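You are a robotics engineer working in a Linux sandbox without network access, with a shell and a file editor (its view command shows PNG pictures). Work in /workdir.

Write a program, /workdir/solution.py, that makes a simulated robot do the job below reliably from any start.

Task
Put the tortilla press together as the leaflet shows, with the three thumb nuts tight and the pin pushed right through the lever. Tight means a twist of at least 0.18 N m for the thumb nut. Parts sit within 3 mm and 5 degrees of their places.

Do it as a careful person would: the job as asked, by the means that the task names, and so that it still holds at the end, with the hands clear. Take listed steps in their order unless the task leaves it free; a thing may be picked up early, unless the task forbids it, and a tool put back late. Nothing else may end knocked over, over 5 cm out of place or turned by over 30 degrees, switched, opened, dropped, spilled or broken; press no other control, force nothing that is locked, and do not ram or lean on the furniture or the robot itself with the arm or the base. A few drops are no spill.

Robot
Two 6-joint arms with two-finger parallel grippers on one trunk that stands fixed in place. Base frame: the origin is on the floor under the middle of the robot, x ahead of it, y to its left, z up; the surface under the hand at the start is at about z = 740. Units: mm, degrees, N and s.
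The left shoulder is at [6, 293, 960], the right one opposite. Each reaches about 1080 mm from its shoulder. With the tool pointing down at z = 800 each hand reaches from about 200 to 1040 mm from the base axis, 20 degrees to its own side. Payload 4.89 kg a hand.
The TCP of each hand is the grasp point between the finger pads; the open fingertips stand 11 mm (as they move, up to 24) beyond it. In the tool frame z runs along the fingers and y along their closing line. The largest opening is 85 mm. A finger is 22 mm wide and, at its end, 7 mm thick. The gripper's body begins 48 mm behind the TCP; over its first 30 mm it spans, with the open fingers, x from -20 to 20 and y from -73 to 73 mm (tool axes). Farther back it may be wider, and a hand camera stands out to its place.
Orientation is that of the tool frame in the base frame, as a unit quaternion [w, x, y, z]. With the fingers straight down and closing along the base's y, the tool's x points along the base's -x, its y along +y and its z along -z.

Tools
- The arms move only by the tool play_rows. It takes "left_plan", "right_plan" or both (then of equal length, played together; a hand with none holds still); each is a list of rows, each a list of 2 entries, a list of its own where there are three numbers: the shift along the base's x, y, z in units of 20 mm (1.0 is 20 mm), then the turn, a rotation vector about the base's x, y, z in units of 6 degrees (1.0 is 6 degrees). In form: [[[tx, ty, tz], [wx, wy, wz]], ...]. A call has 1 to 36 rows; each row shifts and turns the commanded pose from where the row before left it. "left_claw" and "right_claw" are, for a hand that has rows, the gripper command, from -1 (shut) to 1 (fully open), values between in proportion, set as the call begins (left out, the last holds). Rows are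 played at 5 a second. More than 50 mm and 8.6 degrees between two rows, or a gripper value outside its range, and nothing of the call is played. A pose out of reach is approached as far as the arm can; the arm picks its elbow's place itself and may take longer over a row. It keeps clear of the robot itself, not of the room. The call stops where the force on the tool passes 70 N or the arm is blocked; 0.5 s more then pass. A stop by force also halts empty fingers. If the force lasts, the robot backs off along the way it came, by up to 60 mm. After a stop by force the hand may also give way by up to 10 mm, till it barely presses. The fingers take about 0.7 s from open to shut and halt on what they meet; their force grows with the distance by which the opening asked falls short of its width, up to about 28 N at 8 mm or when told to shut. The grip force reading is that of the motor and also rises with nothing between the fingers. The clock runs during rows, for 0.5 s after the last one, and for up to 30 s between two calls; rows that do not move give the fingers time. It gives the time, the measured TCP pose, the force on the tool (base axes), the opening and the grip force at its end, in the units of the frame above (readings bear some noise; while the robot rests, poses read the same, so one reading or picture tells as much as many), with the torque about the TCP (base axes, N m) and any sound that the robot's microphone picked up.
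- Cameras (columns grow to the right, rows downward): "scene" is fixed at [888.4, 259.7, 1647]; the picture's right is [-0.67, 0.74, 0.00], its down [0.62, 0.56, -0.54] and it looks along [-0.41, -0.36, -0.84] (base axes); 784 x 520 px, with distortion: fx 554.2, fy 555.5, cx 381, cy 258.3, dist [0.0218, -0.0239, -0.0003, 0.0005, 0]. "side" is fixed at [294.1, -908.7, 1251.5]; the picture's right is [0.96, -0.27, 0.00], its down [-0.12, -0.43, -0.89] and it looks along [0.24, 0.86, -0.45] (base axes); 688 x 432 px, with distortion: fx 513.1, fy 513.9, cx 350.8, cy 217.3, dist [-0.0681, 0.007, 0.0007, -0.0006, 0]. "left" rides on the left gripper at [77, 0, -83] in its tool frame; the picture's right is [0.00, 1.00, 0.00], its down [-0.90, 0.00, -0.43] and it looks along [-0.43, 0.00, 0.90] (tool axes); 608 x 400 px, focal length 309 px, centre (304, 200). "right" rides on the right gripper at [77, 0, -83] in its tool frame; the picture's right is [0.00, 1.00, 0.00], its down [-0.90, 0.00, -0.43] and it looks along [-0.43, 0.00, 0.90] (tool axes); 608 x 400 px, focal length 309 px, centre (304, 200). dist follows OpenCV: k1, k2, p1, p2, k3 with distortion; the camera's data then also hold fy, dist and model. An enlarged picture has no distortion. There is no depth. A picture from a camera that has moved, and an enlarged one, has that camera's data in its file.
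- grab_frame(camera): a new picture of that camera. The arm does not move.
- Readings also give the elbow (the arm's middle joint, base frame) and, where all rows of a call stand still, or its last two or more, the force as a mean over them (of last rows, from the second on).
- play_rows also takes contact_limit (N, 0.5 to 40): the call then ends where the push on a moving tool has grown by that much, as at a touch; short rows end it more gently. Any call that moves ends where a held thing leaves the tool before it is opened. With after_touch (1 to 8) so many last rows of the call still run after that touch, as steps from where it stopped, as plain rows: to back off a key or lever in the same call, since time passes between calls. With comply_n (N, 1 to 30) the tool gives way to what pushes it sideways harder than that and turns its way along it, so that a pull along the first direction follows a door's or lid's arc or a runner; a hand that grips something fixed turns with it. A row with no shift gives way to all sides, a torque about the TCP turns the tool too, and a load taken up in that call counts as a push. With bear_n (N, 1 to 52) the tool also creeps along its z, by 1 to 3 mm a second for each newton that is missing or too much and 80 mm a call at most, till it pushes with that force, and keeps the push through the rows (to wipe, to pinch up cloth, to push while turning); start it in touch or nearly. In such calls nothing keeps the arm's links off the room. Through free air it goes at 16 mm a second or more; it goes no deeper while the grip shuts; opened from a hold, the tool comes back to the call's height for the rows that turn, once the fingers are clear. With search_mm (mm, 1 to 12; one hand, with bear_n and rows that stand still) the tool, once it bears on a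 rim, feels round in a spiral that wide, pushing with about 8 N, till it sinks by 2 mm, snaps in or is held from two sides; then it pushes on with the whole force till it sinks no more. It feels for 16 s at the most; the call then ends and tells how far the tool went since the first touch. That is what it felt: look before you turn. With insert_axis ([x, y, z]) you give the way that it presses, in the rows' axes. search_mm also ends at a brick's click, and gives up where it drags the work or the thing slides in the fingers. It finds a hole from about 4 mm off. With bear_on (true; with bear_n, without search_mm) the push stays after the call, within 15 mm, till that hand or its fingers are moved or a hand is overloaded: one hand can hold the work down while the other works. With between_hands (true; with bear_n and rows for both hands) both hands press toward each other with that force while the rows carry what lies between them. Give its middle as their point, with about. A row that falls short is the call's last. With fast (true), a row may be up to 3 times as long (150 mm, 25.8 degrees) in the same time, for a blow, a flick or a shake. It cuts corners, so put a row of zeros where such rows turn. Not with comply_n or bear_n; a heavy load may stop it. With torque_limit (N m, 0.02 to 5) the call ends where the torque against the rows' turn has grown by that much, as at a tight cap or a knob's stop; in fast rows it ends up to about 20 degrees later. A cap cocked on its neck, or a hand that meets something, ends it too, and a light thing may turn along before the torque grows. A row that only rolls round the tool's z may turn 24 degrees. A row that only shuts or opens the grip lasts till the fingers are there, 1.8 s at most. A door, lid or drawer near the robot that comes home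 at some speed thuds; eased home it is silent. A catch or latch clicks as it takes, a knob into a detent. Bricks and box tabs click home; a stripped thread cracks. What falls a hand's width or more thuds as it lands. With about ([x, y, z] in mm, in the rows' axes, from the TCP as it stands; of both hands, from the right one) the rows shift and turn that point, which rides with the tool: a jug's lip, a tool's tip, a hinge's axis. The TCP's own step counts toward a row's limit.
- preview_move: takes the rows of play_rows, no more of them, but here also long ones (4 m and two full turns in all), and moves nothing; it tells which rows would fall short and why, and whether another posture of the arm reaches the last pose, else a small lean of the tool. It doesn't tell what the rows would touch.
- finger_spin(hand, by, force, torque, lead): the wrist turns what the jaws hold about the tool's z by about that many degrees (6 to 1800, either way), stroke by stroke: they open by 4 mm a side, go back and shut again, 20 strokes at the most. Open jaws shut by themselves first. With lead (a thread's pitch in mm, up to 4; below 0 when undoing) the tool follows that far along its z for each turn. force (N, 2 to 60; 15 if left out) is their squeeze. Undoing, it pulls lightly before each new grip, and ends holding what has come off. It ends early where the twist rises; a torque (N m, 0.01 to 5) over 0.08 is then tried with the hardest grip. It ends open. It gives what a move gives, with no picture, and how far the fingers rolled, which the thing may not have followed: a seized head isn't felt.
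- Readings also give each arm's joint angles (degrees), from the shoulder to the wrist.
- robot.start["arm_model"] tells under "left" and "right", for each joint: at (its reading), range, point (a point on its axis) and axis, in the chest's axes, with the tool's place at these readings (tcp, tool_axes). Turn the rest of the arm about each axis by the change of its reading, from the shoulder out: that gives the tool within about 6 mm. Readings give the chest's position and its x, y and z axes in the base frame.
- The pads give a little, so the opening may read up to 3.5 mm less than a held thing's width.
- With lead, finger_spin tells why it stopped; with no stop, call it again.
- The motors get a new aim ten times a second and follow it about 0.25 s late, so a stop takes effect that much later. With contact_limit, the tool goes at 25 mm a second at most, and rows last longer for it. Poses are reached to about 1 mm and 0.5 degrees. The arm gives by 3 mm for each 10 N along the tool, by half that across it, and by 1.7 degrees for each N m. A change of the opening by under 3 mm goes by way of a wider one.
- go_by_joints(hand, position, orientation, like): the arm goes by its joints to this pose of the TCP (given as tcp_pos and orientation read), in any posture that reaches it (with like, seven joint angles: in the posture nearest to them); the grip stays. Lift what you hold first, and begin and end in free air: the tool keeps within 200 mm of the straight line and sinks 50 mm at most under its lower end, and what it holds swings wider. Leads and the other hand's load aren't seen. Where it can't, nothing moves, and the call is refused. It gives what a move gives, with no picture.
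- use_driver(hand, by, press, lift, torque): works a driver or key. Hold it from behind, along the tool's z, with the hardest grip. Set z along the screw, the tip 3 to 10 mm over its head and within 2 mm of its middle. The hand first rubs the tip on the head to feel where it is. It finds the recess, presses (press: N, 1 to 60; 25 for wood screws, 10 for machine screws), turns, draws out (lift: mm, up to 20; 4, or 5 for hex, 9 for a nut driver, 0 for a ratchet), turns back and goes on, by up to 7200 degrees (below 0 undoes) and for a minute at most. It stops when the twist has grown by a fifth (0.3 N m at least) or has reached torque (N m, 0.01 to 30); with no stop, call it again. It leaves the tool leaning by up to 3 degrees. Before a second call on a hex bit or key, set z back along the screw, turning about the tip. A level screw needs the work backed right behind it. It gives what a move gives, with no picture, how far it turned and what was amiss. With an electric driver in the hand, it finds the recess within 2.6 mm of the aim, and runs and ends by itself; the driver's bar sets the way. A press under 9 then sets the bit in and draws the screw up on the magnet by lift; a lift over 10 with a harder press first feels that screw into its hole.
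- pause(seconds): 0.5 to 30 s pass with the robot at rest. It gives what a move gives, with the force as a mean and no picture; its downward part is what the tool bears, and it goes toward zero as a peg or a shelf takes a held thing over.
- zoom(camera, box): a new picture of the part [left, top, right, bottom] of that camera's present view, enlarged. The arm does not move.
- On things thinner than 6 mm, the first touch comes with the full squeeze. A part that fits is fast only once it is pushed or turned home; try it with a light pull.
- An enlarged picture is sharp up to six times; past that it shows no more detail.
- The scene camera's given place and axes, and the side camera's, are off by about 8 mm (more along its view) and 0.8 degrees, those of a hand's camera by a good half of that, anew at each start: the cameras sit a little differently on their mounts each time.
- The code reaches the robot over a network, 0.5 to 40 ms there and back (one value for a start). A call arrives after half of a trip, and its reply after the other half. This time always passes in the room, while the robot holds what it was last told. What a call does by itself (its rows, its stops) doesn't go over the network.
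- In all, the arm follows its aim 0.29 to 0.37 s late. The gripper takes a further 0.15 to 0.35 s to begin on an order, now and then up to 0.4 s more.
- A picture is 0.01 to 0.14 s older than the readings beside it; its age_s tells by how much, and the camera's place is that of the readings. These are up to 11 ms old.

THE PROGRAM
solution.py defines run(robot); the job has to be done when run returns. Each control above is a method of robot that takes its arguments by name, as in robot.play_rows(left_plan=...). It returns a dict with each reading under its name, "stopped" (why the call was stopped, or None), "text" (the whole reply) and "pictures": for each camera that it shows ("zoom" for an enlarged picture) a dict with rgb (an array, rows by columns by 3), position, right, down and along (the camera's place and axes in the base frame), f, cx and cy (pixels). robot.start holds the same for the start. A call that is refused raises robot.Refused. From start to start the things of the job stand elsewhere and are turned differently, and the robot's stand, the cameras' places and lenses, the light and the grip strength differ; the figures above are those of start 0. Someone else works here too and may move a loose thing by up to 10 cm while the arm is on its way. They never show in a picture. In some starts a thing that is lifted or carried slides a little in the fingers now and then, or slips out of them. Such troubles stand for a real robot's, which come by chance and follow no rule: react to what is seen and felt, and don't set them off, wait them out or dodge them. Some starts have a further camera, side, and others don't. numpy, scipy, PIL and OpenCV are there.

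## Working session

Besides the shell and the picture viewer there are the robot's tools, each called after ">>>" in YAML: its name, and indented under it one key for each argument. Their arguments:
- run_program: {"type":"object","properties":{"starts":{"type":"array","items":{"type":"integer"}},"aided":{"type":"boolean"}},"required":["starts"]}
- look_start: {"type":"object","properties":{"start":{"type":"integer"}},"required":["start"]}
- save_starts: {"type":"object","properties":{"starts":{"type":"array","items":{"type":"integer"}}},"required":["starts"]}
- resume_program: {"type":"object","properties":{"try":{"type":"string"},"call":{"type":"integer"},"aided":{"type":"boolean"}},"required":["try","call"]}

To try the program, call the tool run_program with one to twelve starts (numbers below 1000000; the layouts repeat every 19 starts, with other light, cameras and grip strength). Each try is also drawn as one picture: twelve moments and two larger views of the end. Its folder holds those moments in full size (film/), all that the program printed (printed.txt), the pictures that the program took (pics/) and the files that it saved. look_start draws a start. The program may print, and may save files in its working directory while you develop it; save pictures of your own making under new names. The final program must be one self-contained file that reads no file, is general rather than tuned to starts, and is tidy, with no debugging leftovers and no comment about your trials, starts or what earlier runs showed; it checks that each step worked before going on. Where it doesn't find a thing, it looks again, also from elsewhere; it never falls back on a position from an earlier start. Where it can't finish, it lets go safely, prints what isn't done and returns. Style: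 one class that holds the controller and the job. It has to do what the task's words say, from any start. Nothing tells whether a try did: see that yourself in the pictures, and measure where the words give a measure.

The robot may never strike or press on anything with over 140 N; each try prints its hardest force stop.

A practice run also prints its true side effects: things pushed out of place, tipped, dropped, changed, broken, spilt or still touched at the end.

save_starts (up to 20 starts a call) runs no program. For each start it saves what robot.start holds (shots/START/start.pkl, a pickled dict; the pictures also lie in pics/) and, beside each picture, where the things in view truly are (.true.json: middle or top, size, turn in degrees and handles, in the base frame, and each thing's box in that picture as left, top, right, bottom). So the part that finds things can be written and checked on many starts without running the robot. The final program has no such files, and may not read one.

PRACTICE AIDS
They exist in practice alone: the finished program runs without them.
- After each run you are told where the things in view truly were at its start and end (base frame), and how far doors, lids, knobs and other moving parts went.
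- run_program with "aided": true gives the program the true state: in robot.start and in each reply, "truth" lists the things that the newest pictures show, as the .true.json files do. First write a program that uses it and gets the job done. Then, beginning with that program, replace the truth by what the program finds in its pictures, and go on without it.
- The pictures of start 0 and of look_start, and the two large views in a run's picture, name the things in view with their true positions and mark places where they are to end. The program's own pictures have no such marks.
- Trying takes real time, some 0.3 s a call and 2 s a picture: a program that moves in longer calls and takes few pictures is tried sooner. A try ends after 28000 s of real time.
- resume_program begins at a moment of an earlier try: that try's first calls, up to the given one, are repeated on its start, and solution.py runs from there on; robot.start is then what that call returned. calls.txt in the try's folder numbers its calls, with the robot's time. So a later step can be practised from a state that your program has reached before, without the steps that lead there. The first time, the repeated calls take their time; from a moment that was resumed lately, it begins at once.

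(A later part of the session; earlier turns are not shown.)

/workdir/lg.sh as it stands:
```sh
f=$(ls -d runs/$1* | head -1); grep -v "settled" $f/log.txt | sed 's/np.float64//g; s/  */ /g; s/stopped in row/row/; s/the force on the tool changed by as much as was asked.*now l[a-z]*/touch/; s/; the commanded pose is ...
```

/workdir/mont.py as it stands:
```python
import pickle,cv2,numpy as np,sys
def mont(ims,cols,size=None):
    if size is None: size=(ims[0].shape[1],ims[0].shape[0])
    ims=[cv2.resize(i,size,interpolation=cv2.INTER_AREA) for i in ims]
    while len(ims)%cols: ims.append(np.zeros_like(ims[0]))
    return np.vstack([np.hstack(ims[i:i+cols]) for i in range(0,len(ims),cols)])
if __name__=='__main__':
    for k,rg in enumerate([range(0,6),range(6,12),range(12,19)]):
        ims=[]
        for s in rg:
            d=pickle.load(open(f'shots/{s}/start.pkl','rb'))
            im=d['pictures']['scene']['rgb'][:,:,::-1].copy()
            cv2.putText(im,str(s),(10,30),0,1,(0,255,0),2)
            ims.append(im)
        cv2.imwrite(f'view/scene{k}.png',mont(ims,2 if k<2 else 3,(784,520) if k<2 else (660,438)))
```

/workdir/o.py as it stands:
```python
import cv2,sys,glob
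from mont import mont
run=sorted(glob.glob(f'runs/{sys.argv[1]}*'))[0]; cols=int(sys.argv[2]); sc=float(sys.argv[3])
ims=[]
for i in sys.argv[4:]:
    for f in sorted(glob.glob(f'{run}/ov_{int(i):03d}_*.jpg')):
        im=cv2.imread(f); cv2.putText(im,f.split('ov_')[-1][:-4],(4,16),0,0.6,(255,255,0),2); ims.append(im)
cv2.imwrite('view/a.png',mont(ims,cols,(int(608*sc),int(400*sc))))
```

>>> run_program:
  starts: [46,47,48,50,52,54,55,56,59,60,68,72]

```text
start 46: the program ran to its end; ended at 1579 s after 678 calls; force stops 0; side effects: none; picture: runs/026_start46/film.png
truly, at the start (base frame, mm): tortilla press base middle [617.0, -71.0, 773.0], turned 87.0 degrees; pressing plate middle [554.0, 170.0, 774.0], turned -90.0 degrees; hinge block middle [716.0, 170.0, 754.0], turned -90.0 degrees; lever fork middle [708.0, -258.0, 788.0], turned -87.0 degrees; press lever middle [549.0, -449.0, 754.0], turned -100.0 degrees; lever pin middle [648.0, -279.0, 766.0], turned 177.0 degrees; thumb nut middle [550.0, -251.0, 756.0], turned 56.0 degrees; thumb nut middle [534.0, -335.0, 756.0], turned 113.0 degrees; thumb nut middle [472.0, -296.0, 756.0], turned 105.0 degrees; notched parts board middle [606.0, -314.0, 753.0], turned -93.0 degrees; plain parts board middle [601.0, 170.0, 744.0], turned -90.0 degrees
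truly, at the end (base frame, mm): tortilla press base middle [613.0, -73.0, 773.0], turned 87.0 degrees; pressing plate middle [608.0, -72.0, 791.0], turned 87.0 degrees; hinge block middle [510.0, -67.0, 787.0], turned 87.0 degrees; lever fork middle [724.0, -79.0, 805.0], turned -93.0 degrees; press lever middle [612.0, -73.0, 829.0], turned 86.0 degrees; lever pin middle [725.0, -74.0, 828.0], turned -3.0 degrees; thumb nut middle [500.0, -67.0, 801.0], turned 32.0 degrees; thumb nut middle [720.0, -139.0, 785.0], turned 153.0 degrees; thumb nut middle [727.0, -19.0, 785.0], turned 152.0 degrees; notched parts board middle [606.0, -314.0, 753.0], turned -93.0 degrees
Trouble: the press is no longer where it was
The press is together.

start 47: the program ran to its end; ended at 1425 s after 603 calls; force stops 0; side effects: none; picture: runs/026_start47/film.png
truly, at the start (base frame, mm): tortilla press base middle [619.0, 76.0, 773.0], turned -89.0 degrees; pressing plate middle [494.0, 301.0, 774.0], turned -87.0 degrees; hinge block middle [655.0, 311.0, 754.0], turned -87.0 degrees; lever fork middle [692.0, -233.0, 788.0], turned 72.0 degrees; press lever middle [533.0, -361.0, 755.0], turned -116.0 degrees; lever pin middle [593.0, -139.0, 766.0], turned -174.0 degrees; thumb nut middle [516.0, -109.0, 756.0], turned 96.0 degrees; thumb nut middle [545.0, -217.0, 756.0], turned 145.0 degrees; thumb nut middle [416.0, -179.0, 756.0], turned 63.0 degrees; plain parts board middle [540.0, 304.0, 744.0], turned -87.0 degrees; notched parts board middle [558.0, -180.0, 753.0], turned -84.0 degrees
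truly, at the end (base frame, mm): tortilla press base middle [617.0, 76.0, 773.0], turned -89.0 degrees; pressing plate middle [623.0, 76.0, 791.0], turned -89.0 degrees; hinge block middle [721.0, 77.0, 787.0], turned -89.0 degrees; lever fork middle [506.0, 72.0, 805.0], turned 91.0 degrees; press lever middle [618.0, 74.0, 829.0], turned -89.0 degrees; lever pin middle [506.0, 67.0, 828.0], turned -179.0 degrees; thumb nut middle [730.0, 78.0, 801.0], turned 68.0 degrees; thumb nut middle [505.0, 133.0, 785.0], turned 176.0 degrees; thumb nut middle [508.0, 13.0, 785.0], turned 92.0 degrees; plain parts board middle [540.0, 304.0, 744.0], turned -87.0 degrees; notched parts board middle [558.0, -180.0, 753.0], turned -84.0 degrees
The press is together.

start 48: the program ran to its end; ended at 1630 s after 700 calls; force stops 0; side effects: none; picture: runs/026_start48/film.png
truly, at the start (base frame, mm): tortilla press base middle [581.0, 80.0, 773.0], turned -92.0 degrees; pressing plate middle [548.0, 297.0, 774.0], turned -90.0 degrees; hinge block middle [710.0, 296.0, 754.0], turned -90.0 degrees; lever fork middle [723.0, -106.0, 788.0], turned -70.0 degrees; press lever middle [609.0, -255.0, 759.0], turned -91.0 degrees; lever pin middle [650.0, -131.0, 766.0], turned 179.0 degrees; thumb nut middle [514.0, -83.0, 756.0], turned 79.0 degrees; thumb nut middle [556.0, -205.0, 756.0], turned -144.0 degrees; thumb nut middle [474.0, -141.0, 756.0], turned 111.0 degrees; notched parts board middle [610.0, -167.0, 753.0], turned -91.0 degrees; plain parts board middle [595.0, 297.0, 744.0], turned -90.0 degrees; press leaflet middle [924.0, 13.0, 873.0], turned -78.0 degrees
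truly, at the end (base frame, mm): tortilla press base middle [578.0, 82.0, 773.0], turned -92.0 degrees; pressing plate middle [583.0, 81.0, 791.0], turned -92.0 degrees; hinge block middle [681.0, 79.0, 787.0], turned -92.0 degrees; lever fork middle [466.0, 86.0, 805.0], turned -92.0 degrees; press lever middle [577.0, 82.0, 829.0], turned -92.0 degrees; lever pin middle [465.0, 80.0, 828.0], turned 178.0 degrees; thumb nut middle [469.0, 146.0, 785.0], turned 93.0 degrees; thumb nut middle [691.0, 78.0, 801.0], turned 156.0 degrees; thumb nut middle [465.0, 26.0, 785.0], turned 155.0 degrees; plain parts board middle [595.0, 297.0, 744.0], turned -90.0 degrees
Trouble: the pin doesn't go home
Trouble: the lever seems to have left its place
The press is together.

start 50: the program ran to its end; ended at 1776 s after 796 calls; force stops 0; side effects: press nut on the floor; picture: runs/026_start50/film.png
truly, at the start (base frame, mm): tortilla press base middle [595.0, 71.0, 773.0], turned -88.0 degrees; pressing plate middle [549.0, 294.0, 774.0], turned -88.0 degrees; hinge block middle [710.0, 300.0, 754.0], turned -88.0 degrees; lever fork middle [718.0, -148.0, 788.0], turned -93.0 degrees; press lever middle [612.0, -279.0, 759.0], turned -79.0 degrees; lever pin middle [643.0, -132.0, 766.0], turned 177.0 degrees; thumb nut middle [570.0, -72.0, 756.0], turned -158.0 degrees; thumb nut middle [613.0, -207.0, 756.0], turned 27.0 degrees; thumb nut middle [460.0, -134.0, 756.0], turned -81.0 degrees; notched parts board middle [602.0, -167.0, 753.0], turned -93.0 degrees; plain parts board middle [595.0, 296.0, 744.0], turned -88.0 degrees; press leaflet middle [900.0, 9.0, 873.0], turned -91.0 degrees
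truly, at the end (base frame, mm): tortilla press base middle [594.0, 70.0, 773.0], turned -87.0 degrees; pressing plate middle [600.0, 70.0, 791.0], turned -87.0 degrees; hinge block middle [697.0, 75.0, 787.0], turned -87.0 degrees; lever fork middle [483.0, 64.0, 805.0], turned -87.0 degrees; press lever middle [612.0, -279.0, 759.0], turned -79.0 degrees; lever pin middle [643.0, -132.0, 766.0], turned 177.0 degrees; thumb nut middle [167.0, -321.0, 14.0], turned 29.0 degrees; thumb nut middle [708.0, 76.0, 801.0], turned 8.0 degrees; thumb nut middle [481.0, 125.0, 785.0], turned -51.0 degrees; plain parts board middle [595.0, 296.0, 744.0], turned -88.0 degrees
Trouble: the third nut slipped out of the fingers
Trouble: the third nut is no longer where it was
Trouble: the third nut can't be gripped where it lies
Trouble: the third nut can't be gripped where it lies
Trouble: the third nut can't be found
Trouble: the third nut can't be found
Trouble: the third nut is no longer where it was
Trouble: the third nut can't be found
Trouble: the third nut can't be gripped where it lies
Trouble: the third nut can't be found
Not done, or not made sure of: third nut, lever, pin.

start 52: the program ran to its end; ended at 1706 s after 750 calls; force stops 0; side effects: none; picture: runs/026_start52/film.png
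truly, at the start (base frame, mm): tortilla press base middle [550.0, 68.0, 773.0], turned -85.0 degrees; pressing plate middle [435.0, 301.0, 774.0], turned -91.0 degrees; hinge block middle [597.0, 299.0, 754.0], turned -91.0 degrees; lever fork middle [657.0, -124.0, 788.0], turned 75.0 degrees; press lever middle [503.0, -394.0, 751.0], turned 73.0 degrees; lever pin middle [545.0, -131.0, 766.0], turned 180.0 degrees; thumb nut middle [486.0, -105.0, 756.0], turned -179.0 degrees; thumb nut middle [498.0, -171.0, 756.0], turned -177.0 degrees; thumb nut middle [420.0, -135.0, 756.0], turned -33.0 degrees; plain parts board middle [482.0, 301.0, 744.0], turned -91.0 degrees; notched parts board middle [506.0, -168.0, 753.0], turned -90.0 degrees; press leaflet middle [845.0, -34.0, 873.0], turned -87.0 degrees
truly, at the end (base frame, mm): tortilla press base middle [545.0, 69.0, 773.0], turned -83.0 degrees; pressing plate middle [551.0, 69.0, 791.0], turned -83.0 degrees; hinge block middle [647.0, 81.0, 787.0], turned -83.0 degrees; lever fork middle [435.0, 55.0, 805.0], turned 97.0 degrees; press lever middle [546.0, 69.0, 829.0], turned -83.0 degrees; lever pin middle [435.0, 50.0, 828.0], turned -173.0 degrees; thumb nut middle [428.0, 115.0, 785.0], turned -141.0 degrees; thumb nut middle [657.0, 83.0, 801.0], turned 166.0 degrees; thumb nut middle [442.0, -4.0, 785.0], turned 7.0 degrees; plain parts board middle [482.0, 301.0, 744.0], turned -91.0 degrees; notched parts board middle [506.0, -168.0, 753.0], turned -90.0 degrees
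Trouble: the pin doesn't go home
Trouble: the lever seems to have left its place
Trouble: the press is no longer where it was
The press is together.

start 54: the program ran to its end; ended at 1523 s after 637 calls; force stops 0; side effects: none; picture: runs/026_start54/film.png
truly, at the start (base frame, mm): tortilla press base middle [436.0, 80.0, 773.0], turned -88.0 degrees; pressing plate middle [383.0, 302.0, 774.0], turned -86.0 degrees; hinge block middle [544.0, 312.0, 754.0], turned -86.0 degrees; lever fork middle [506.0, -357.0, 780.0], turned 172.0 degrees; press lever middle [453.0, -258.0, 759.0], turned -90.0 degrees; lever pin middle [490.0, -133.0, 766.0], turned -180.0 degrees; thumb nut middle [398.0, -82.0, 756.0], turned -21.0 degrees; thumb nut middle [399.0, -141.0, 756.0], turned 122.0 degrees; thumb nut middle [351.0, -115.0, 756.0], turned -88.0 degrees; press leaflet middle [788.0, 17.0, 873.0], turned -83.0 degrees; notched parts board middle [451.0, -170.0, 753.0], turned -90.0 degrees; plain parts board middle [429.0, 305.0, 744.0], turned -86.0 degrees
truly, at the end (base frame, mm): tortilla press base middle [433.0, 77.0, 773.0], turned -86.0 degrees; pressing plate middle [439.0, 77.0, 791.0], turned -86.0 degrees; hinge block middle [535.0, 83.0, 787.0], turned -86.0 degrees; lever fork middle [322.0, 69.0, 805.0], turned -86.0 degrees; press lever middle [434.0, 78.0, 829.0], turned -86.0 degrees; lever pin middle [322.0, 64.0, 828.0], turned -177.0 degrees; thumb nut middle [319.0, 129.0, 785.0], turned 9.0 degrees; thumb nut middle [546.0, 84.0, 801.0], turned 123.0 degrees; thumb nut middle [326.0, 10.0, 785.0], turned -54.0 degrees; plain parts board middle [429.0, 305.0, 744.0], turned -86.0 degrees; notched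 parts board middle [451.0, -170.0, 753.0], turned -90.0 degrees
The press is together.

start 55: the program ran to its end; ended at 1579 s after 667 calls; force stops 0; side effects: none; picture: runs/026_start55/film.png
truly, at the start (base frame, mm): tortilla press base middle [491.0, -15.0, 773.0], turned -90.0 degrees; pressing plate middle [431.0, 214.0, 774.0], turned -89.0 degrees; hinge block middle [593.0, 218.0, 754.0], turned -89.0 degrees; lever fork middle [630.0, -207.0, 788.0], turned -112.0 degrees; press lever middle [501.0, -362.0, 759.0], turned -89.0 degrees; lever pin middle [537.0, -237.0, 766.0], turned -179.0 degrees; thumb nut middle [462.0, -200.0, 756.0], turned 91.0 degrees; thumb nut middle [429.0, -311.0, 756.0], turned -164.0 degrees; thumb nut middle [348.0, -226.0, 756.0], turned -100.0 degrees; plain parts board middle [478.0, 216.0, 744.0], turned -89.0 degrees; notched parts board middle [498.0, -274.0, 753.0], turned -89.0 degrees; press leaflet middle [832.0, -67.0, 873.0], turned -79.0 degrees
truly, at the end (base frame, mm): tortilla press base middle [488.0, -15.0, 773.0], turned -90.0 degrees; pressing plate middle [493.0, -15.0, 791.0], turned -90.0 degrees; hinge block middle [591.0, -16.0, 787.0], turned -90.0 degrees; lever fork middle [378.0, -13.0, 805.0], turned -90.0 degrees; press lever middle [488.0, -14.0, 829.0], turned -90.0 degrees; lever pin middle [377.0, -18.0, 828.0], turned 180.0 degrees; thumb nut middle [601.0, -15.0, 801.0], turned 66.0 degrees; thumb nut middle [378.0, 46.0, 785.0], turned -112.0 degrees; thumb nut middle [377.0, -74.0, 785.0], turned -54.0 degrees; notched parts board middle [498.0, -274.0, 753.0], turned -89.0 degrees; plain parts board middle [478.0, 216.0, 744.0], turned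 -89.0 degrees
Trouble: the block slipped out of the fingers
Trouble: the lever is no longer where it was
The press is together.

start 56: the simulator could not run this start; take another

start 59: the simulator could not run this start; take another

start 60: the program ran to its end; ended at 1548 s after 658 calls; force stops 0; side effects: none; picture: runs/026_start60/film.png
truly, at the start (base frame, mm): tortilla press base middle [688.0, 39.0, 773.0], turned -87.0 degrees; pressing plate middle [604.0, 270.0, 774.0], turned -90.0 degrees; hinge block middle [766.0, 270.0, 754.0], turned -90.0 degrees; lever fork middle [785.0, -199.0, 788.0], turned 74.0 degrees; press lever middle [659.0, -333.0, 759.0], turned -86.0 degrees; lever pin middle [686.0, -206.0, 766.0], turned -176.0 degrees; thumb nut middle [517.0, -151.0, 756.0], turned 111.0 degrees; thumb nut middle [558.0, -258.0, 756.0], turned 122.0 degrees; thumb nut middle [472.0, -224.0, 754.0], turned 89.0 degrees; plain parts board middle [651.0, 270.0, 744.0], turned -90.0 degrees; notched parts board middle [650.0, -246.0, 753.0], turned -86.0 degrees
truly, at the end (base frame, mm): tortilla press base middle [687.0, 37.0, 773.0], turned -87.0 degrees; pressing plate middle [693.0, 36.0, 791.0], turned -86.0 degrees; hinge block middle [790.0, 44.0, 787.0], turned -86.0 degrees; lever fork middle [577.0, 29.0, 805.0], turned 94.0 degrees; press lever middle [689.0, 36.0, 829.0], turned -86.0 degrees; lever pin middle [578.0, 24.0, 828.0], turned -176.0 degrees; thumb nut middle [573.0, 90.0, 785.0], turned 147.0 degrees; thumb nut middle [800.0, 44.0, 801.0], turned 99.0 degrees; thumb nut middle [580.0, -30.0, 785.0], turned 129.0 degrees; plain parts board middle [651.0, 270.0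, 744.0], turned -90.0 degrees; notched parts board middle [649.0, -246.0, 753.0], turned -86.0 degrees
The press is together.

start 68: the simulator could not run this start; take another

start 72: the program ran to its end; ended at 1967 s after 839 calls; force stops 1, the hardest at 70 N; side effects: none; picture: runs/026_start72/film.png
truly, at the start (base frame, mm): tortilla press base middle [642.0, -62.0, 773.0], turned -94.0 degrees; pressing plate middle [538.0, 169.0, 774.0], turned -90.0 degrees; hinge block middle [699.0, 168.0, 754.0], turned -90.0 degrees; lever fork middle [817.0, -350.0, 785.0], turned -15.0 degrees; press lever middle [556.0, -439.0, 759.0], turned 77.0 degrees; lever pin middle [652.0, -294.0, 766.0], turned -177.0 degrees; thumb nut middle [474.0, -239.0, 756.0], turned 149.0 degrees; thumb nut middle [509.0, -338.0, 756.0], turned -177.0 degrees; thumb nut middle [428.0, -269.0, 748.0], turned -9.0 degrees; plain parts board middle [584.0, 169.0, 744.0], turned -90.0 degrees; press leaflet middle [932.0, -75.0, 873.0], turned -93.0 degrees; notched parts board middle [615.0, -333.0, 753.0], turned -87.0 degrees
truly, at the end (base frame, mm): tortilla press base middle [642.0, -61.0, 773.0], turned -94.0 degrees; pressing plate middle [648.0, -62.0, 791.0], turned -94.0 degrees; hinge block middle [746.0, -67.0, 787.0], turned -94.0 degrees; lever fork middle [817.0, -350.0, 785.0], turned -15.0 degrees; press lever middle [556.0, -439.0, 759.0], turned 77.0 degrees; lever pin middle [652.0, -294.0, 766.0], turned -177.0 degrees; thumb nut middle [474.0, -239.0, 756.0], turned 149.0 degrees; thumb nut middle [509.0, -338.0, 756.0], turned -177.0 degrees; thumb nut middle [756.0, -68.0, 801.0], turned 31.0 degrees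; notched parts board middle [615.0, -333.0, 753.0], turned -87.0 degrees
Trouble: the first nut slipped out of the fingers
Trouble: the fingers lost the first nut
Trouble: the fingers lost the first nut
Trouble: the fingers lost the first nut
Trouble: the fingers lost the first nut
Trouble: the fingers lost the first nut
Not done, or not made sure of: first nut, fork, second nut, third nut, lever, pin.
```

```bash
cd /workdir; X="press |base \[" W=210 sh lg.sh 026_start72 | sed -n '/ROUND first nut 1/,$p' | head -90
```

```text
[117] ROUND first nut 1 left
[126] find first nut [ 427.1 -269.6 748.8][ 0.3 0.5 -38.7] [0.9, 0.9, 0.51] merit 0.91 off 1.37
[126] misses first nut along [58.21 58.21] across 384.58 
[126] grasp first nut slant 0.0 askew 0.0 dislike 0.0 yaw 6.27
[129] before first nut 0.73 [-0.29 0.07 0.45 -0.2 0.42 -0.57]
[135] grip first nut 0.82 0.83 [-0.3 -0.1 -0.4 -0.1 -0.2 -0.1] [-0.1 -0. -0.6 -0.2 -0.2 -0.2]
[135] slide [ 0.3 -0.03 0.35] [ 0.02 -0.06 0.68] turn [-0.06 -0.19 -0.08]
[136] TROUBLE the first nut slipped out of the fingers
[138] ROUND block 3 right
[146] find block [744.7 -68.4 787.5][ 0.4 0.3 -3.3] [0.88, 0.88, 0.69] merit 0.87 off 1.09
[146] misses block along [-0.85 -0.85 -0.85] across 0.76 [[0.4, 0.7, 0.9], [-0.1, 0.7, 0.8], [0.1, 0.4, 0.9]]
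[146] ROUND first nut 2 right
[154] seek first nut [(0.36, [467.0, -249.0, 779.0], 30), (0.34, [462.0, -240.0, 779.0], 24)]
[154] find first nut [ 467.2 -249.2 779.3][-20.2 -40.8 171.3] [0.34, 0.07, 0.1] merit 0.36 off 74.05
[162] seek first nut [(0.68, [430.0, -126.0, 749.0], 175), (0.68, [430.0, -126.0, 749.0], 175)]
[166] find first nut [ 430.5 -126.3 743.7][-0.1 0.5 93.1] [0.73, 0.7, 0.73] merit 0.78 off 5.01
[166] misses first nut along [63.32 63.32] across 329.57 
[166] grasp first nut slant 0.0 askew 0.0 dislike 1.6 yaw -11.91
[169] before first nut 0.66 [-0.42 -0.1 0.77 0.44 1.06 -0.24]
[173] grip first nut 0.7 0.7 [-0.3 -0. -0.2 -0.1 -0.1 0. ] [-0.3 0. -0.2 -0.3 -0.1 0. ]
[173] slide [ 0.3 -0.09 0.15] [ 0.02 -0.02 0.49] turn [-0.11 -0.05 0.01]
[177] grip first nut 0.75 0.75 [-0.1 -0. 0.1 -0. 0.2 -0. ] [-0.1 -0. 0.2 -0.1 0.2 -0.1]
[177] slide [ 0.1 -0. -0.1] [ 0.01 -0.02 0.01] turn [-0.05 0.18 -0.03]
[182] pushed first nut lacking -1.92 [0.2, -0.3, -0.6] [-0.06, 0.01, -0.01]
[184] ROUND first nut 3 right
[193] find first nut [754.8 -70.1 800.6][179. -5. -3.] [0.73, 0.66, 0.73] merit 0.78 off 6.44
[193] misses first nut along [-10.59 23.4 ] across 0.94 [[-0.1, -0.3, 10.6], [-0.7, -0.6, -23.4]]
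[193] tighten first nut yaw 50 0.2 height -5.8
[196] before first nut 0.81 [ 0.74 0.9 -1.97 1.47 -0.7 0.19]
[211] TROUBLE the fingers lost the first nut
[213] ROUND block 4 right
[222] find block [744.9 -68.1 786.8][-0.5 -0.5 -3.7] [0.84, 0.84, 0.65] merit 0.8 off 0.73
[222] misses block along [-0.21 -0.2 -0.21] across 0.69 [[-0.2, 0.7, 0.2], [-0.2, 0.7, 0.2], [-0.2, 0.7, 0.2]]
[222] ROUND first nut 4 right
[230] find first nut [755.6 -69.8 801.1][ -93.9 -151.5 -0.7] [0.74, 0.74, 0.7] merit 0.77 off 1.17
[230] misses first nut along [-11.07 22.93] across 0.87 [[0.8, -0.3, 11.1], [0.4, 0.0, -22.9]]
[230] tighten first nut yaw 50 0.2 height -5.8
[233] before first nut 0.81 [ 0.44 0.98 -2.19 -0.68 0.07 -0.34]
[346] ROUND first nut 5 right
[355] find first nut [754.4 -69.5 800.6][ 89. -154.2 -1.1] [0.73, 0.73, 0.73] merit 0.78 off 1.64
[355] misses first nut along [-10.57 23.41] across 1.25 [[-0.6, 0.2, 10.6], [-1.2, 0.0, -23.4]]
[355] tighten first nut yaw 50 0.2 height -5.8
[358] before first nut 0.75 [ 0.56 0.69 -1.19 -0.19 -1.84 0.36]
[396] TROUBLE the fingers lost the first nut
[398] ROUND block 5 right
[407] find block [745. -68. 787.2][-0.2 0.2 -3.8] [0.85, 0.85, 0.67] merit 0.79 off 0.64
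[407] misses block along [-0.62 -0.62 -0.62] across 0.73 [[0.2, 0.6, 0.6], [0.4, 0.6, 0.6], [0.3, 0.7, 0.6]]
[407] ROUND first nut 6 right
[415] find first nut [755.4 -69.5 801.1][179.5 8.6 -3.6] [0.74, 0.74, 0.73] merit 0.77 off 1.31
[415] misses first nut along [-11.11 22.88] across 0.56 [[0.5, -0.2, 11.1], [-0.1, -0.3, -22.9]]
[415] tighten first nut yaw 50 0.2 height -5.8
[418] before first nut 0.76 [ 0.37 0.55 -1.02 -0.25 -0.84 0.15]
[531] ROUND first nut 7 right
[540] find first nut [754.8 -69.6 800.7][ -86.6 -155.4 0.9] [0.74, 0.74, 0.69] merit 0.76 off 0.77
[540] misses first nut along [-10.66 23.33] across 0.78 [[-0.1, -0.4, 10.7], [-0.7, -0.3, -23.3]]
[540] tighten first nut yaw 50 0.2 height -5.8
[543] before first nut 0.81 [ 0.75 1.1 -2.07 0.16 -1.02 -0.11]
[574] TROUBLE the fingers lost the first nut
[576] ROUND block 6 right
[585] find block [745. -67.9 787.3][ 0.3 0. -3.6] [0.88, 0.88, 0.69] merit 0.79 off 0.16
[585] misses block along [-0.73 -0.73 -0.73] across 0.81 [[0.5, 0.7, 0.7], [0.3, 0.7, 0.7], [0.4, 0.6, 0.7]]
[585] ROUND first nut 8 right
[593] find first nut [754.7 -69.4 801.2][ 88.3 -154.5 -1.8] [0.7, 0.7, 0.69] merit 0.74 off 0.53
[593] misses first nut along [-11.19 22.8 ] across 0.84 [[-0.1, -0.3, 11.2], [-0.8, -0.4, -22.8]]
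[593] tighten first nut yaw 50 0.2 height -5.8
[596] before first nut 0.8 [ 0.86 1.07 -2.18 0.57 -0.61 -1.75]
[675] stop row 3 (right hand): the force on the tool passed its limit at 70 N (the readings are from after the [755.07 -68.72 829.26] [-4.8, -0.4, 3.3] 14.8
[675] TROUBLE the fingers lost the first nut
[677] ROUND block 7 right
[686] find block [745.1 -68. 787.2][-0.2 -0. -3.9] [0.86, 0.86, 0.67] merit 0.8 off 0.22
[686] misses block along [-0.56 -0.56 -0.57] across 0.86 [[0.2, 0.7, 0.6], [0.4, 0.7, 0.6], [0.3, 0.8, 0.6]]
[686] ROUND first nut 9 right
[694] find first nut [755.1 -68.9 801.4][-178. 2. 0.5] [0.71, 0.71, 0.66] merit 0.74 off 1.24
[694] misses first nut along [-11.4 22.58] across 1.09 [[0.1, 0.5, 11.4], [-0.0, 1.1, -22.6]]
[694] tighten first nut yaw 50 0.2 height -5.59
[697] before first nut 0.81 [ 0.94 1.09 -2.81 -0.99 1.06 -2.14]
[702] TROUBLE the fingers lost the first nut
[704] ROUND block 8 right
[713] find block [745. -68.2 787.2][-0.1 -0. -3.8] [0.84, 0.84, 0.66] merit 0.78 off 0.09
[713] misses block along [-0.6 -0.6 -0.6] across 0.77 [[0.3, 0.6, 0.6], [0.4, 0.6, 0.6], [0.3, 0.7, 0.6]]
[713] ROUND first nut 10 right
[721] find first nut [754.4 -69. 800.9][ -78.1 -160.3 3.2] [0.76, 0.76, 0.73] merit 0.77 off 1.06
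[721] misses first nut along [-10.88 23.1 ] across 1.15 [[-0.4, 0.6, 10.9], [-1.1, 0.2, -23.1]]
[721] tighten first nut yaw 50 0.2 height -5.8
[724] before first nut 0.82 [ 0.78 0.82 -2.2 1.6 -1.25 0.07]
[839] END cpu 94.47
```

```bash
cd /workdir && X="press |base \[" W=210 sh lg.sh 026_start50 | sed -n '/ROUND third nut 1/,$p' | head -60
```

```text
[391] ROUND third nut 1 right
[399] find third nut [570.4 -72.6 756.3][ 0.3 0. 112.4] [0.86, 0.86, 0.5] merit 0.88 off 4.38
[399] misses third nut along [34.49 34.49] across 112.5 
[399] grasp third nut slant 0.0 askew 0.0 dislike 0.0 yaw 7.36
[402] before third nut 0.71 [ 0.02 -0.14 0.75 -0.89 0.29 -0.22]
[408] grip third nut 0.82 0.83 [-0.9 -0.4 -0.6 0.1 -0. 0. ] [-0.7 -0.4 -0.8 0.3 0. 0.1]
[408] slide [ 0.94 -0.26 0.55] [ 0.09 -0.31 1.65] turn [ 0.08 -0.05 0.03]
[410] TROUBLE the third nut slipped out of the fingers
[411] ROUND third nut 2 right
[420] seek third nut [(0.29, [479.0, -4.0, 802.0], 101), (0.29, [492.0, -5.0, 795.0], 101)]
[420] find third nut [478.9 -4.2 802.5][ -38. -115.1 -92.9] [0.55, 0.25, 0.21] merit 0.29 off 66.16
[420] misses third nut along [-21.83 -1.6 ] across 17.95 
[420] grasp third nut slant 43.3 askew 75.0 dislike 9.37 yaw 84.2
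[423] before third nut 0.2 [-0.16 -0.29 -0.25 2. 0.29 1.93]
[423] TROUBLE the third nut is no longer where it was
[425] ROUND third nut 3 right
[434] seek third nut [(0.29, [449.0, 17.0, 748.0], 35), (0.24, [449.0, 18.0, 748.0], 32)]
[434] find third nut [448.9 16.7 748.1][ 11.5 -44.3 -139.4] [0.47, 0.44, 0.38] merit 0.29 off 65.5
[442] seek third nut [(0.31, [478.0, 122.0, 804.0], 128)]
[446] seek third nut [(0.37, [475.0, 120.0, 806.0], 32), (0.36, [474.0, 122.0, 805.0], 10)]
[446] find third nut [484.1 124.2 785.4][-16. -12.2 100.1] [0.57, 0.32, 0.57] merit 0.64 off 19.17
[446] seek third nut [(0.24, [502.0, 150.0, 746.0], 90), (0.21, [497.0, 150.0, 751.0], 88)]
[467] seek third nut [(0.36, [477.0, 126.0, 804.0], 35), (0.36, [695.0, 79.0, 819.0], 148)]
[471] seek third nut [(0.37, [479.0, 124.0, 803.0], 56), (0.36, [473.0, 120.0, 807.0], 30)]
[471] find third nut [479.5 124. 791.2][-163.2 -63. -16.9] [0.4, 0.38, 0.4] merit 0.44 off 13.09
[471] seek third nut [(0.39, [697.0, 80.0, 821.0], 48)]
[475] seek third nut [(0.34, [701.0, 77.0, 821.0], 43)]
[475] find third nut [708.9 76.2 807.6][ 64.1 -130. -5.1] [0.31, 0.26, 0.31] merit 0.39 off 17.98
[475] seek third nut [(0.34, [844.0, -167.0, 839.0], 36), (0.34, [838.0, -160.0, 844.0], 35)]
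[482] seek third nut [(0.44, [813.0, -133.0, 784.0], 72), (0.35, [812.0, -133.0, 786.0], 108)]
[482] find third nut [ 813.1 -132.7 783.7][-29.9 68.3 -47. ] [0.71, 0.21, 0.45] merit 0.44 off 72.22
[482] misses third nut along [ 1.21 12.98] across 360.57 
[482] TROUBLE the third nut can't be gripped where it lies
[483] ROUND third nut 4 right
[491] seek third nut [(0.32, [827.0, -129.0, 795.0], 69), (0.29, [817.0, -126.0, 789.0], 116)]
[491] find third nut [ 827.3 -128.8 795. ][ -99.3 8.4 -144.6] [0.61, 0.37, 0.52] merit 0.32 off 18.5
[491] misses third nut along [-9.73 1.22] across 372.2 
[491] TROUBLE the third nut can't be gripped where it lies
[492] ROUND third nut 5 right
[501] seek third nut [(0.34, [787.0, -158.0, 764.0], 109), (0.33, [863.0, -149.0, 888.0], 82)]
[501] find third nut [ 829.3 -130.3 787.7][21.6 68.5 22.8] [0.47, 0.47, 0.44] merit 0.26 off 7.76
[509] seek third nut [(0.46, [703.0, 64.0, 821.0], 9), (0.45, [704.0, 64.0, 821.0], 8)]
[514] seek third nut [(0.37, [705.0, 67.0, 821.0], 30), (0.31, [703.0, 73.0, 820.0], 45)]
[514] find third nut [707.4 75.6 806.5][ 13. -176.6 3. ] [0.42, 0.36, 0.42] merit 0.48 off 19.57
[514] seek third nut [(0.29, [892.0, -193.0, 931.0], 87), (0.25, [890.0, -193.0, 931.0], 85)]
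[519] seek third nut [(0.3, [868.0, -148.0, 889.0], 65), (0.29, [868.0, -151.0, 891.0], 64)]
[519] find third nut [ 868.3 -148.2 889.4][ -81.2 -22.2 -126.6] [0.36, 0.21, 0.32] merit 0.3 off 65.93
[540] seek third nut [(0.34, [480.0, 118.0, 807.0], 48), (0.33, [478.0, 118.0, 804.0], 48)]
[544] seek third nut [(0.36, [470.0, 125.0, 805.0], 12), (0.34, [476.0, 122.0, 808.0], 43)]
[544] find third nut [480.9 121.7 799.1][ -4.9 -52.4 -50.7] [0.37, 0.37, 0.29] merit 0.46 off 8.94
[544] seek third nut [(0.32, [699.0, 68.0, 819.0], 129), (0.31, [696.0, 72.0, 822.0], 52)]
[548] seek third nut [(0.36, [700.0, 78.0, 820.0], 31), (0.35, [707.0, 76.0, 821.0], 63)]
[548] find third nut [705.5 75.9 803.2][ 74.3 -5.9 136.2] [0.36, 0.29, 0.36] merit 0.44 off 19.08
[548] seek third nut [(0.35, [838.0, -149.0, 828.0], 140), (0.33, [837.0, -173.0, 828.0], 144)]
[554] seek third nut [(0.38, [873.0, -179.0, 894.0], 135), (0.37, [871.0, -185.0, 895.0], 13)]
[554] find third nut [ 873. -179.4 893.5][-156.8 12.8 -63. ] [0.51, 0.26, 0.31] merit 0.38 off 80.16
[554] TROUBLE the third nut can't be found
[555] ROUND third nut 6 right
[566] seek third nut [(0.33, [867.0, -99.0, 883.0], 99), (0.33, [863.0, -125.0, 862.0], 80)]
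[566] find third nut [ 836.2 -130.5 787.7][-121.9 -50.8 81.5] [0.52, 0.43, 0.52] merit 0.26 off 11.66
```

```bash
cd /workdir && ls runs/026_start50 | grep -v "^ov_\|^state" ; sed -n '405,414p' runs/026_start50/calls.txt | cut -c1-300; for d in runs/02[3456]*; do grep -B3 -H "slipped" $d/log.txt | grep -E "stop|slipped" | cut -c1-200 | sed 's/the commanded.*now//'; done; ls runs/026_start72/ov*first_nut* | head -14
```

```text
calls.txt
film
film.png
log.txt
pics
printed.txt
solution.py
405 945.5 s play_rows
406 947.3 s play_rows
407 949.2 s play_rows
408 949.2 s zoom
409 951.5 s play_rows
410 954.6 s play_rows
411 956.4 s play_rows
412 957.8 s play_rows
413 962.0 s play_rows
414 962.0 s zoom
runs/024_start43/log.txt:[62] TROUBLE the plate slipped out of the fingers
runs/024_start44/log.txt-[294]     stop stopped in row 6 (right hand): the held thing left the tool;  the measured one [ 766.1  -276.26  913.05] [-0.2, 0.4, -0.5] 0.3
runs/024_start44/log.txt:[294] TROUBLE the fork slipped out of the fingers
runs/025_start39/log.txt-[257]     stop stopped in row 5 (right hand): the held thing left the tool;  the measured one [ 619.78 -269.52  900.88] [0.7, 0.9, 0.1] 0.1
runs/025_start39/log.txt:[257] TROUBLE the fork slipped out of the fingers
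runs/025_start53/log.txt-[635]     stop stopped in row 3 (right hand): the force on the tool changed by as much as was asked;  l [489.12  78.54 838.88] [-1.1, -1.3, -5.7] 20.1
runs/025_start53/log.txt-[636]     stop stopped in row 2 (right hand): the force on the tool changed by as much as was asked;  l [488.32  78.64 839.08] [-1.9, -0.6, -6.0] 0.0
runs/025_start53/log.txt:[636] TROUBLE the pin slipped out of the fingers
runs/025_start57/log.txt-[97]     stop stopped in row 5 (left hand): the held thing left the tool;  the measured one [652.88 210.71 845.  ] [-0.6, -0.1, 0.0] 0.0
runs/025_start57/log.txt:[97] TROUBLE the block slipped out of the fingers
runs/025_start62/log.txt-[94]     stop stopped in row 6 (left hand): the held thing left the tool;  the measured one [765.45 170.12 792.17] [0.5, -0.5, -0.4] 0.3
runs/025_start62/log.txt:[94] TROUBLE the block slipped out of the fingers
runs/025_start62/log.txt:[651] TROUBLE the lever slipped out of the fingers
runs/025_start63/log.txt:[480] TROUBLE the fork slipped out of the fingers
runs/026_start50/log.txt:[410] TROUBLE the third nut slipped out of the fingers
runs/026_start55/log.txt-[101]     stop stopped in row 5 (left hand): the held thing left the tool;  the measured one [591.61 216.44 843.9 ] [-0.7, -0.5, -0.3] 0.0
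runs/026_start55/log.txt:[101] TROUBLE the block slipped out of the fingers
runs/026_start68/log.txt-[94]     stop stopped in row 6 (left hand): the held thing left the tool;  the measured one [764.99 320.05 791.74] [0.5, 0.2, 0.0] 0.2
runs/026_start68/log.txt:[94] TROUBLE the block slipped out of the fingers
runs/026_start68/log.txt-[156]     stop stopped in row 7 (right hand): the held thing left the tool;  the measured one [622.94 -62.34 849.38] [0.0, 0.2, -0.6] 0.0
runs/026_start68/log.txt:[156] TROUBLE the first nut slipped out of the fingers
runs/026_start72/log.txt:[136] TROUBLE the first nut slipped out of the fingers
runs/026_start72/ov_032_c126_first_nut.jpg
runs/026_start72/ov_033_c126_first_nut.jpg
runs/026_start72/ov_034_c129_before_first_nut.jpg
runs/026_start72/ov_035_c135_held_first_nut.jpg
runs/026_start72/ov_040_c154_first_nut.jpg
runs/026_start72/ov_041_c154_first_nut.jpg
runs/026_start72/ov_042_c166_first_nut.jpg
runs/026_start72/ov_043_c166_first_nut.jpg
runs/026_start72/ov_044_c169_before_first_nut.jpg
runs/026_start72/ov_045_c173_held_first_nut.jpg
runs/026_start72/ov_046_c177_held_first_nut.jpg
runs/026_start72/ov_049_c193_first_nut.jpg
runs/026_start72/ov_050_c193_first_nut.jpg
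runs/026_start72/ov_051_c196_before_first_nut.jpg
```

```bash
cd /workdir && for r in 56 59 68; do echo == $r; ls runs/026_start$r | grep -v "^ov_\|^state" | tr '\n' ' '; tail -4 runs/026_start$r/log.txt | cut -c1-200; done; python3 o.py 026_start72 3 0.7 42 43 44 45 49 50
```

```text
== 56
log.txt pics printed.txt solution.py [793]   spin 0 ['fingers rolled: 50.0', 'strokes: 1']
[795]     stop stopped in row 3 (right hand): the torque grew by the amount asked; the commanded pose is now the measured one [601.14  16.21 826.54] [0.7, -0.2, 0.0] 28.0
[797]   spin 1 ['fingers rolled: 50.0', 'strokes: 1']
[799]     stop stopped in row 3 (right hand): the torque grew by the amount asked; the commanded pose is now the measured one [601.04  16.21 825.24] [-0.4, 0.0, -0.5] 27.8
== 59
log.txt pics printed.txt solution.py [829]     stop stopped in row 3 (right hand): the torque grew by the amount asked; the commanded pose is now the measured one [605.51  14.17 827.08] [0.6, -0.7, 0.9] 27.9
[831]   spin 10 ['fingers rolled: 50.0', 'strokes: 1']
[833]     stop stopped in row 3 (right hand): the torque grew by the amount asked; the commanded pose is now the measured one [605.41  14.67 826.98] [0.2, -0.5, 0.8] 28.1
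[835]   spin 11 ['fingers rolled: 50.0', 'strokes: 1']
== 68
log.txt pics printed.txt solution.py [830]   spin 54 ['fingers rolled: 50.0', 'strokes: 1']
[832] ROUND first nut 6 right
[837]   press [690.7  58.6 740.1][  -0.     0.  -176.8] [0.43 0.65 0.35 0.26 0.22] moved [-3.76 -0.46 -0.13]
[837]   base [690.9  58.6 740.1][  -0.     0.  -176.8] [ 0.21 -0.01 -0.02]
```

View /workdir/view/a.png

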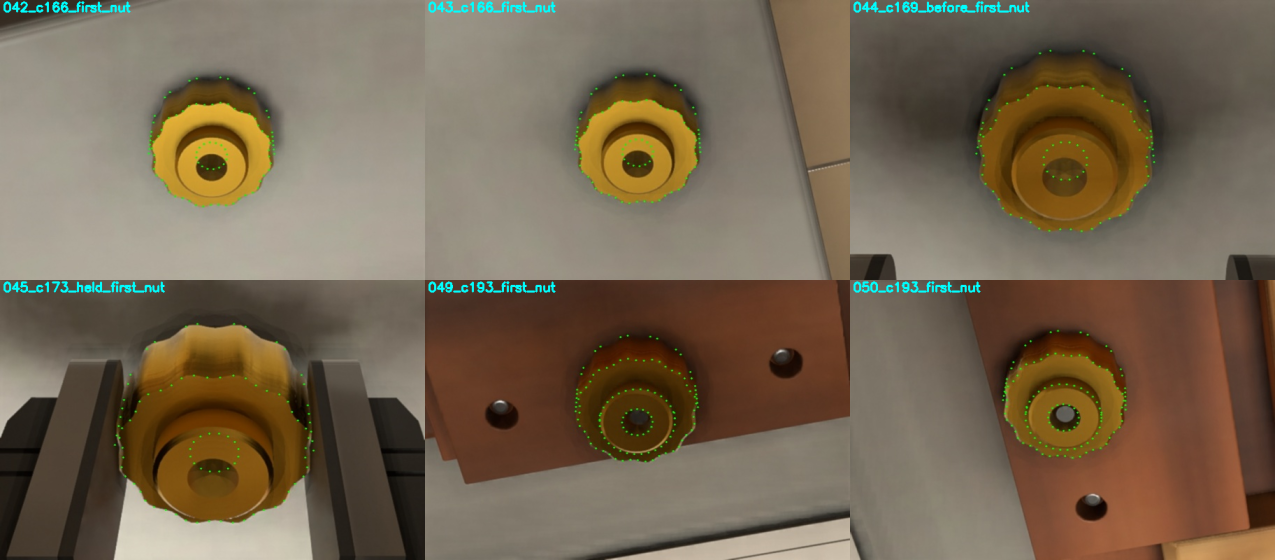

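```bash
cd /workdir && for r in 56 59 68; do echo == $r; X="press |base \[|seek|before|grip |slide|spin [1-9][0-9] |spin [3-9] |torque grew" W=170 sh lg.sh 026_start$r | sed -n '/ROUND first nut 1/,$p' | head -48; done; ls -la --time-style=full-iso runs/026*/log.txt | cut -c30-
```

```text
== 56
[116] ROUND first nut 1 left
[125] find first nut [ 445.2 -237.9 756.9][ -0.1 -0.5 -144.9] [0.87, 0.87, 0.5] merit 0.88 off 2.63
[125] misses first nut along [50.68 50.68] across 299.2 
[125] grasp first nut slant 0.0 askew 0.0 dislike 0.0 yaw 20.06
[141] stop row 7 (right hand): touch [604.02 16.01 825.66] [-0.2, 0.7, -2.4] 27.3
[141] pushed first nut lacking 0.72 [-0.2, 0.7, -2.4] [-0.03, 0.02, 0.01]
[143] ROUND first nut 2 right
[152] find first nut [603.2 15.5 808. ][ 0.1 0.4 -4. ] [0.84, 0.84, 0.47] merit 0.83 off 0.66
[152] misses first nut along [-0.48 -0.48] across 0.46 [[-0.4, -0.2, 0.5], [-0.4, -0.2, 0.5]]
[152] tighten first nut yaw 60 0.21 height 0.48
[305] ROUND first nut 3 right
[314] find first nut [602.7 15.4 801.8][ 0.4 -0. 177.9] [0.82, 0.82, 0.49] merit 0.83 off 6.24
[314] misses first nut along [5.76 5.76] across 0.27 [[-0.3, -0.1, -5.8], [-0.3, -0.1, -5.8]]
[314] tighten first nut yaw 60 0.21 height -5.76
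[321] spin 0 ['fingers rolled: 50.0', 'strokes: 2']
[325] spin 1 ['fingers rolled: 50.0', 'strokes: 1']
[329] spin 2 ['fingers rolled: 50.0', 'strokes: 1']
[539] ROUND first nut 4 right
[548] find first nut [601.8 15.4 801.6][ 0.4 0.2 -7.7] [0.83, 0.83, 0.48] merit 0.83 off 0.19
[548] misses first nut along [5.93 5.93] across 0.23 [[-0.2, -0.0, -5.9], [-0.2, -0.0, -5.9]]
[548] tighten first nut yaw 60 0.21 height -5.8
[557] spin 0 ['fingers rolled: 50.0', 'strokes: 2']
[561] spin 1 ['fingers rolled: 50.0', 'strokes: 1']
[565] spin 2 ['fingers rolled: 50.0', 'strokes: 1']
[775] ROUND first nut 5 right
[784] find first nut [601.3 15.4 801.2][ -0.1 -0.5 170.3] [0.84, 0.84, 0.49] merit 0.84 off 0.5
[784] misses first nut along [6.31 6.31] across 0.11 [[0.1, -0.1, -6.3], [0.1, -0.1, -6.3]]
[784] tighten first nut yaw 60 0.21 height -5.8
[793] spin 0 ['fingers rolled: 50.0', 'strokes: 1']
[797] spin 1 ['fingers rolled: 50.0', 'strokes: 1']
== 59
[114] ROUND first nut 1 left
[123] find first nut [ 424.3 -234.2 757.3][ 0.2 -0.4 -75.8] [0.87, 0.87, 0.5] merit 0.88 off 1.22
[123] misses first nut along [50.66 50.66] across 308.06 
[123] grasp first nut slant 0.0 askew 0.0 dislike 0.0 yaw -0.83
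[142] stop row 8 (right hand): touch [607.81 13.41 826.35] [-0.6, -0.4, -0.3] 26.6
[142] pushed first nut lacking -0.06 [-0.6, -0.4, -0.3] [0.01, 0.0, 0.02]
[144] ROUND first nut 2 right
[153] find first nut [607. 13.3 808.3][ 0. 0.2 -1.2] [0.81, 0.81, 0.46] merit 0.83 off 0.81
[153] misses first nut along [-0.25 -0.25] across 0.77 [[-0.7, 0.4, 0.2], [-0.7, 0.4, 0.2]]
[153] tighten first nut yaw 60 0.21 height 0.25
[306] ROUND first nut 3 right
[315] find first nut [606.8 14. 802.5][ -0.2 0.1 -177.8] [0.82, 0.82, 0.49] merit 0.83 off 5.77
[315] misses first nut along [5.52 5.52] across 0.7 [[-0.6, 0.4, -5.5], [-0.5, 0.4, -5.5]]
[315] tighten first nut yaw 60 0.21 height -5.52
[322] spin 0 ['fingers rolled: 50.0', 'strokes: 1']
[326] spin 1 ['fingers rolled: 50.0', 'strokes: 1']
[330] spin 2 ['fingers rolled: 50.0', 'strokes: 2']
[540] ROUND first nut 4 right
[549] find first nut [606.1 14.5 802.2][ 0.5 -0.4 55.6] [0.8, 0.8, 0.47] merit 0.81 off 0.41
[549] misses first nut along [5.81 5.81] across 0.71 [[-0.3, 0.6, -5.8], [-0.3, 0.6, -5.8]]
[549] tighten first nut yaw 60 0.21 height -5.8
[557] spin 0 ['fingers rolled: 50.0', 'strokes: 1']
[561] spin 1 ['fingers rolled: 50.0', 'strokes: 1']
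[565] spin 2 ['fingers rolled: 50.0', 'strokes: 1']
[775] ROUND first nut 5 right
[784] find first nut [605.6 14.5 801.9][ 0.5 0.5 -95.8] [0.83, 0.83, 0.48] merit 0.82 off 0.34
[784] misses first nut along [6.13 6.13] across 0.8 [[-0.3, 0.7, -6.1], [-0.3, 0.7, -6.1]]
[784] tighten first nut yaw 60 0.21 height -5.8
[791] spin 0 ['fingers rolled: 50.0', 'strokes: 1']
[795] spin 1 ['fingers rolled: 50.0', 'strokes: 1']
[799] spin 2 ['fingers rolled: 50.0', 'strokes: 1']
== 68
[138] ROUND first nut 1 left
[147] find first nut [ 666. -217.8 757. ][ -0.4 -0.2 -21.8] [0.84, 0.84, 0.48] merit 0.85 off 1.68
[147] misses first nut along [50.32 50.32] across 282.11 
[147] grasp first nut slant 0.0 askew 0.0 dislike 0.0 yaw -36.78
[156] stop row 7 (right hand): the held thing left the tool [622.94 -62.34 849.38] [0.0, 0.2, -0.6] 0.0
[156] TROUBLE the first nut slipped out of the fingers
[158] ROUND block 4 right
[166] find block [598.2 54. 787.4][ 0.1 0.4 -176.7] [0.84, 0.84, 0.65] merit 0.85 off 0.28
[166] misses block along [-0.44 -0.44 -0.44] across 0.49 [[0.2, -0.2, 0.4], [0.4, -0.2, 0.4], [0.3, -0.1, 0.4]]
[166] ROUND first nut 2 right
[174] find first nut [ 595. -113.7 780.1][ 18.9 -61.3 10.2] [0.54, 0.19, 0.18] merit 0.54 off 77.23
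[186] find first nut [ 665.3 -207.8 756.8][ -0.3 0.3 160. ] [0.84, 0.84, 0.48] merit 0.87 off 0.83
[186] misses first nut along [50.53 50.53] across 272.08 
[186] grasp first nut slant 0.0 askew 0.0 dislike 0.0 yaw 54.99
[200] stop row 8 (right hand): touch [588.19 52.77 826.52] [0.3, -0.9, 1.3] 27.4
[200] pushed first nut lacking 0.52 [0.3, -0.9, 1.3] [0.06, -0.05, -0.06]
[202] ROUND first nut 3 right
[211] find first nut [588.3 52.6 807.6][ 0.1 -0.4 -176.6] [0.87, 0.87, 0.48] merit 0.87 off 0.55
[211] misses first nut along [-0.26 -0.26] across 0.49 [[-0.5, 0.1, 0.3], [-0.5, 0.1, 0.3]]
[211] tighten first nut yaw -120 0.22 height 0.26
[363] ROUND first nut 4 right
[372] find first nut [585.4 52.2 801.4][-0.4 -0. 5.7] [0.88, 0.88, 0.5] merit 0.87 off 6.22
[372] misses first nut along [5.9 5.9] across 1.37 [[-1.4, 0.1, -5.9], [-1.4, 0.1, -5.9]]
[372] tighten first nut yaw -120 0.22 height -5.8
[380] spin 0 ['fingers rolled: 50.0', 'strokes: 2']
[384] spin 1 ['fingers rolled: 50.0', 'strokes: 2']
[388] spin 2 ['fingers rolled: 50.0', 'strokes: 1']
[598] ROUND first nut 5 right
[607] find first nut [581.7 52.6 801.6][ -0. 0.1 -150.1] [0.87, 0.87, 0.5] merit 0.87 off 0.45
[607] misses first nut along [5.71 5.71] across 1.6 [[-1.6, -0.2, -5.7], [-1.6, -0.2, -5.7]]
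[607] tighten first nut yaw -120 0.21 height -5.71
[614] spin 0 ['fingers rolled: 50.0', 'strokes: 1']
[618] spin 1 ['fingers rolled: 50.0', 'strokes: 1']
[622] spin 2 ['fingers rolled: 50.0', 'strokes: 1']
[832] ROUND first nut 6 right
4 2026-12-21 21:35:49.668276252 +0000 runs/026_start46/log.txt
5 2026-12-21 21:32:14.533928172 +0000 runs/026_start47/log.txt
2 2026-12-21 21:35:28.968277182 +0000 runs/026_start48/log.txt
9 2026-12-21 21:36:43.189608309 +0000 runs/026_start50/log.txt
5 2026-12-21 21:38:47.410235060 +0000 runs/026_start52/log.txt
5 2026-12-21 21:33:28.668701050 +0000 runs/026_start54/log.txt
1 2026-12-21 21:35:32.969464803 +0000 runs/026_start55/log.txt
3 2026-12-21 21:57:22.310279646 +0000 runs/026_start56/log.txt
5 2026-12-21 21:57:22.910755240 +0000 runs/026_start59/log.txt
1 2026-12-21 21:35:28.020277224 +0000 runs/026_start60/log.txt
4 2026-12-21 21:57:17.256218428 +0000 runs/026_start68/log.txt
7 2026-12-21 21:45:24.986254425 +0000 runs/026_start72/log.txt
```

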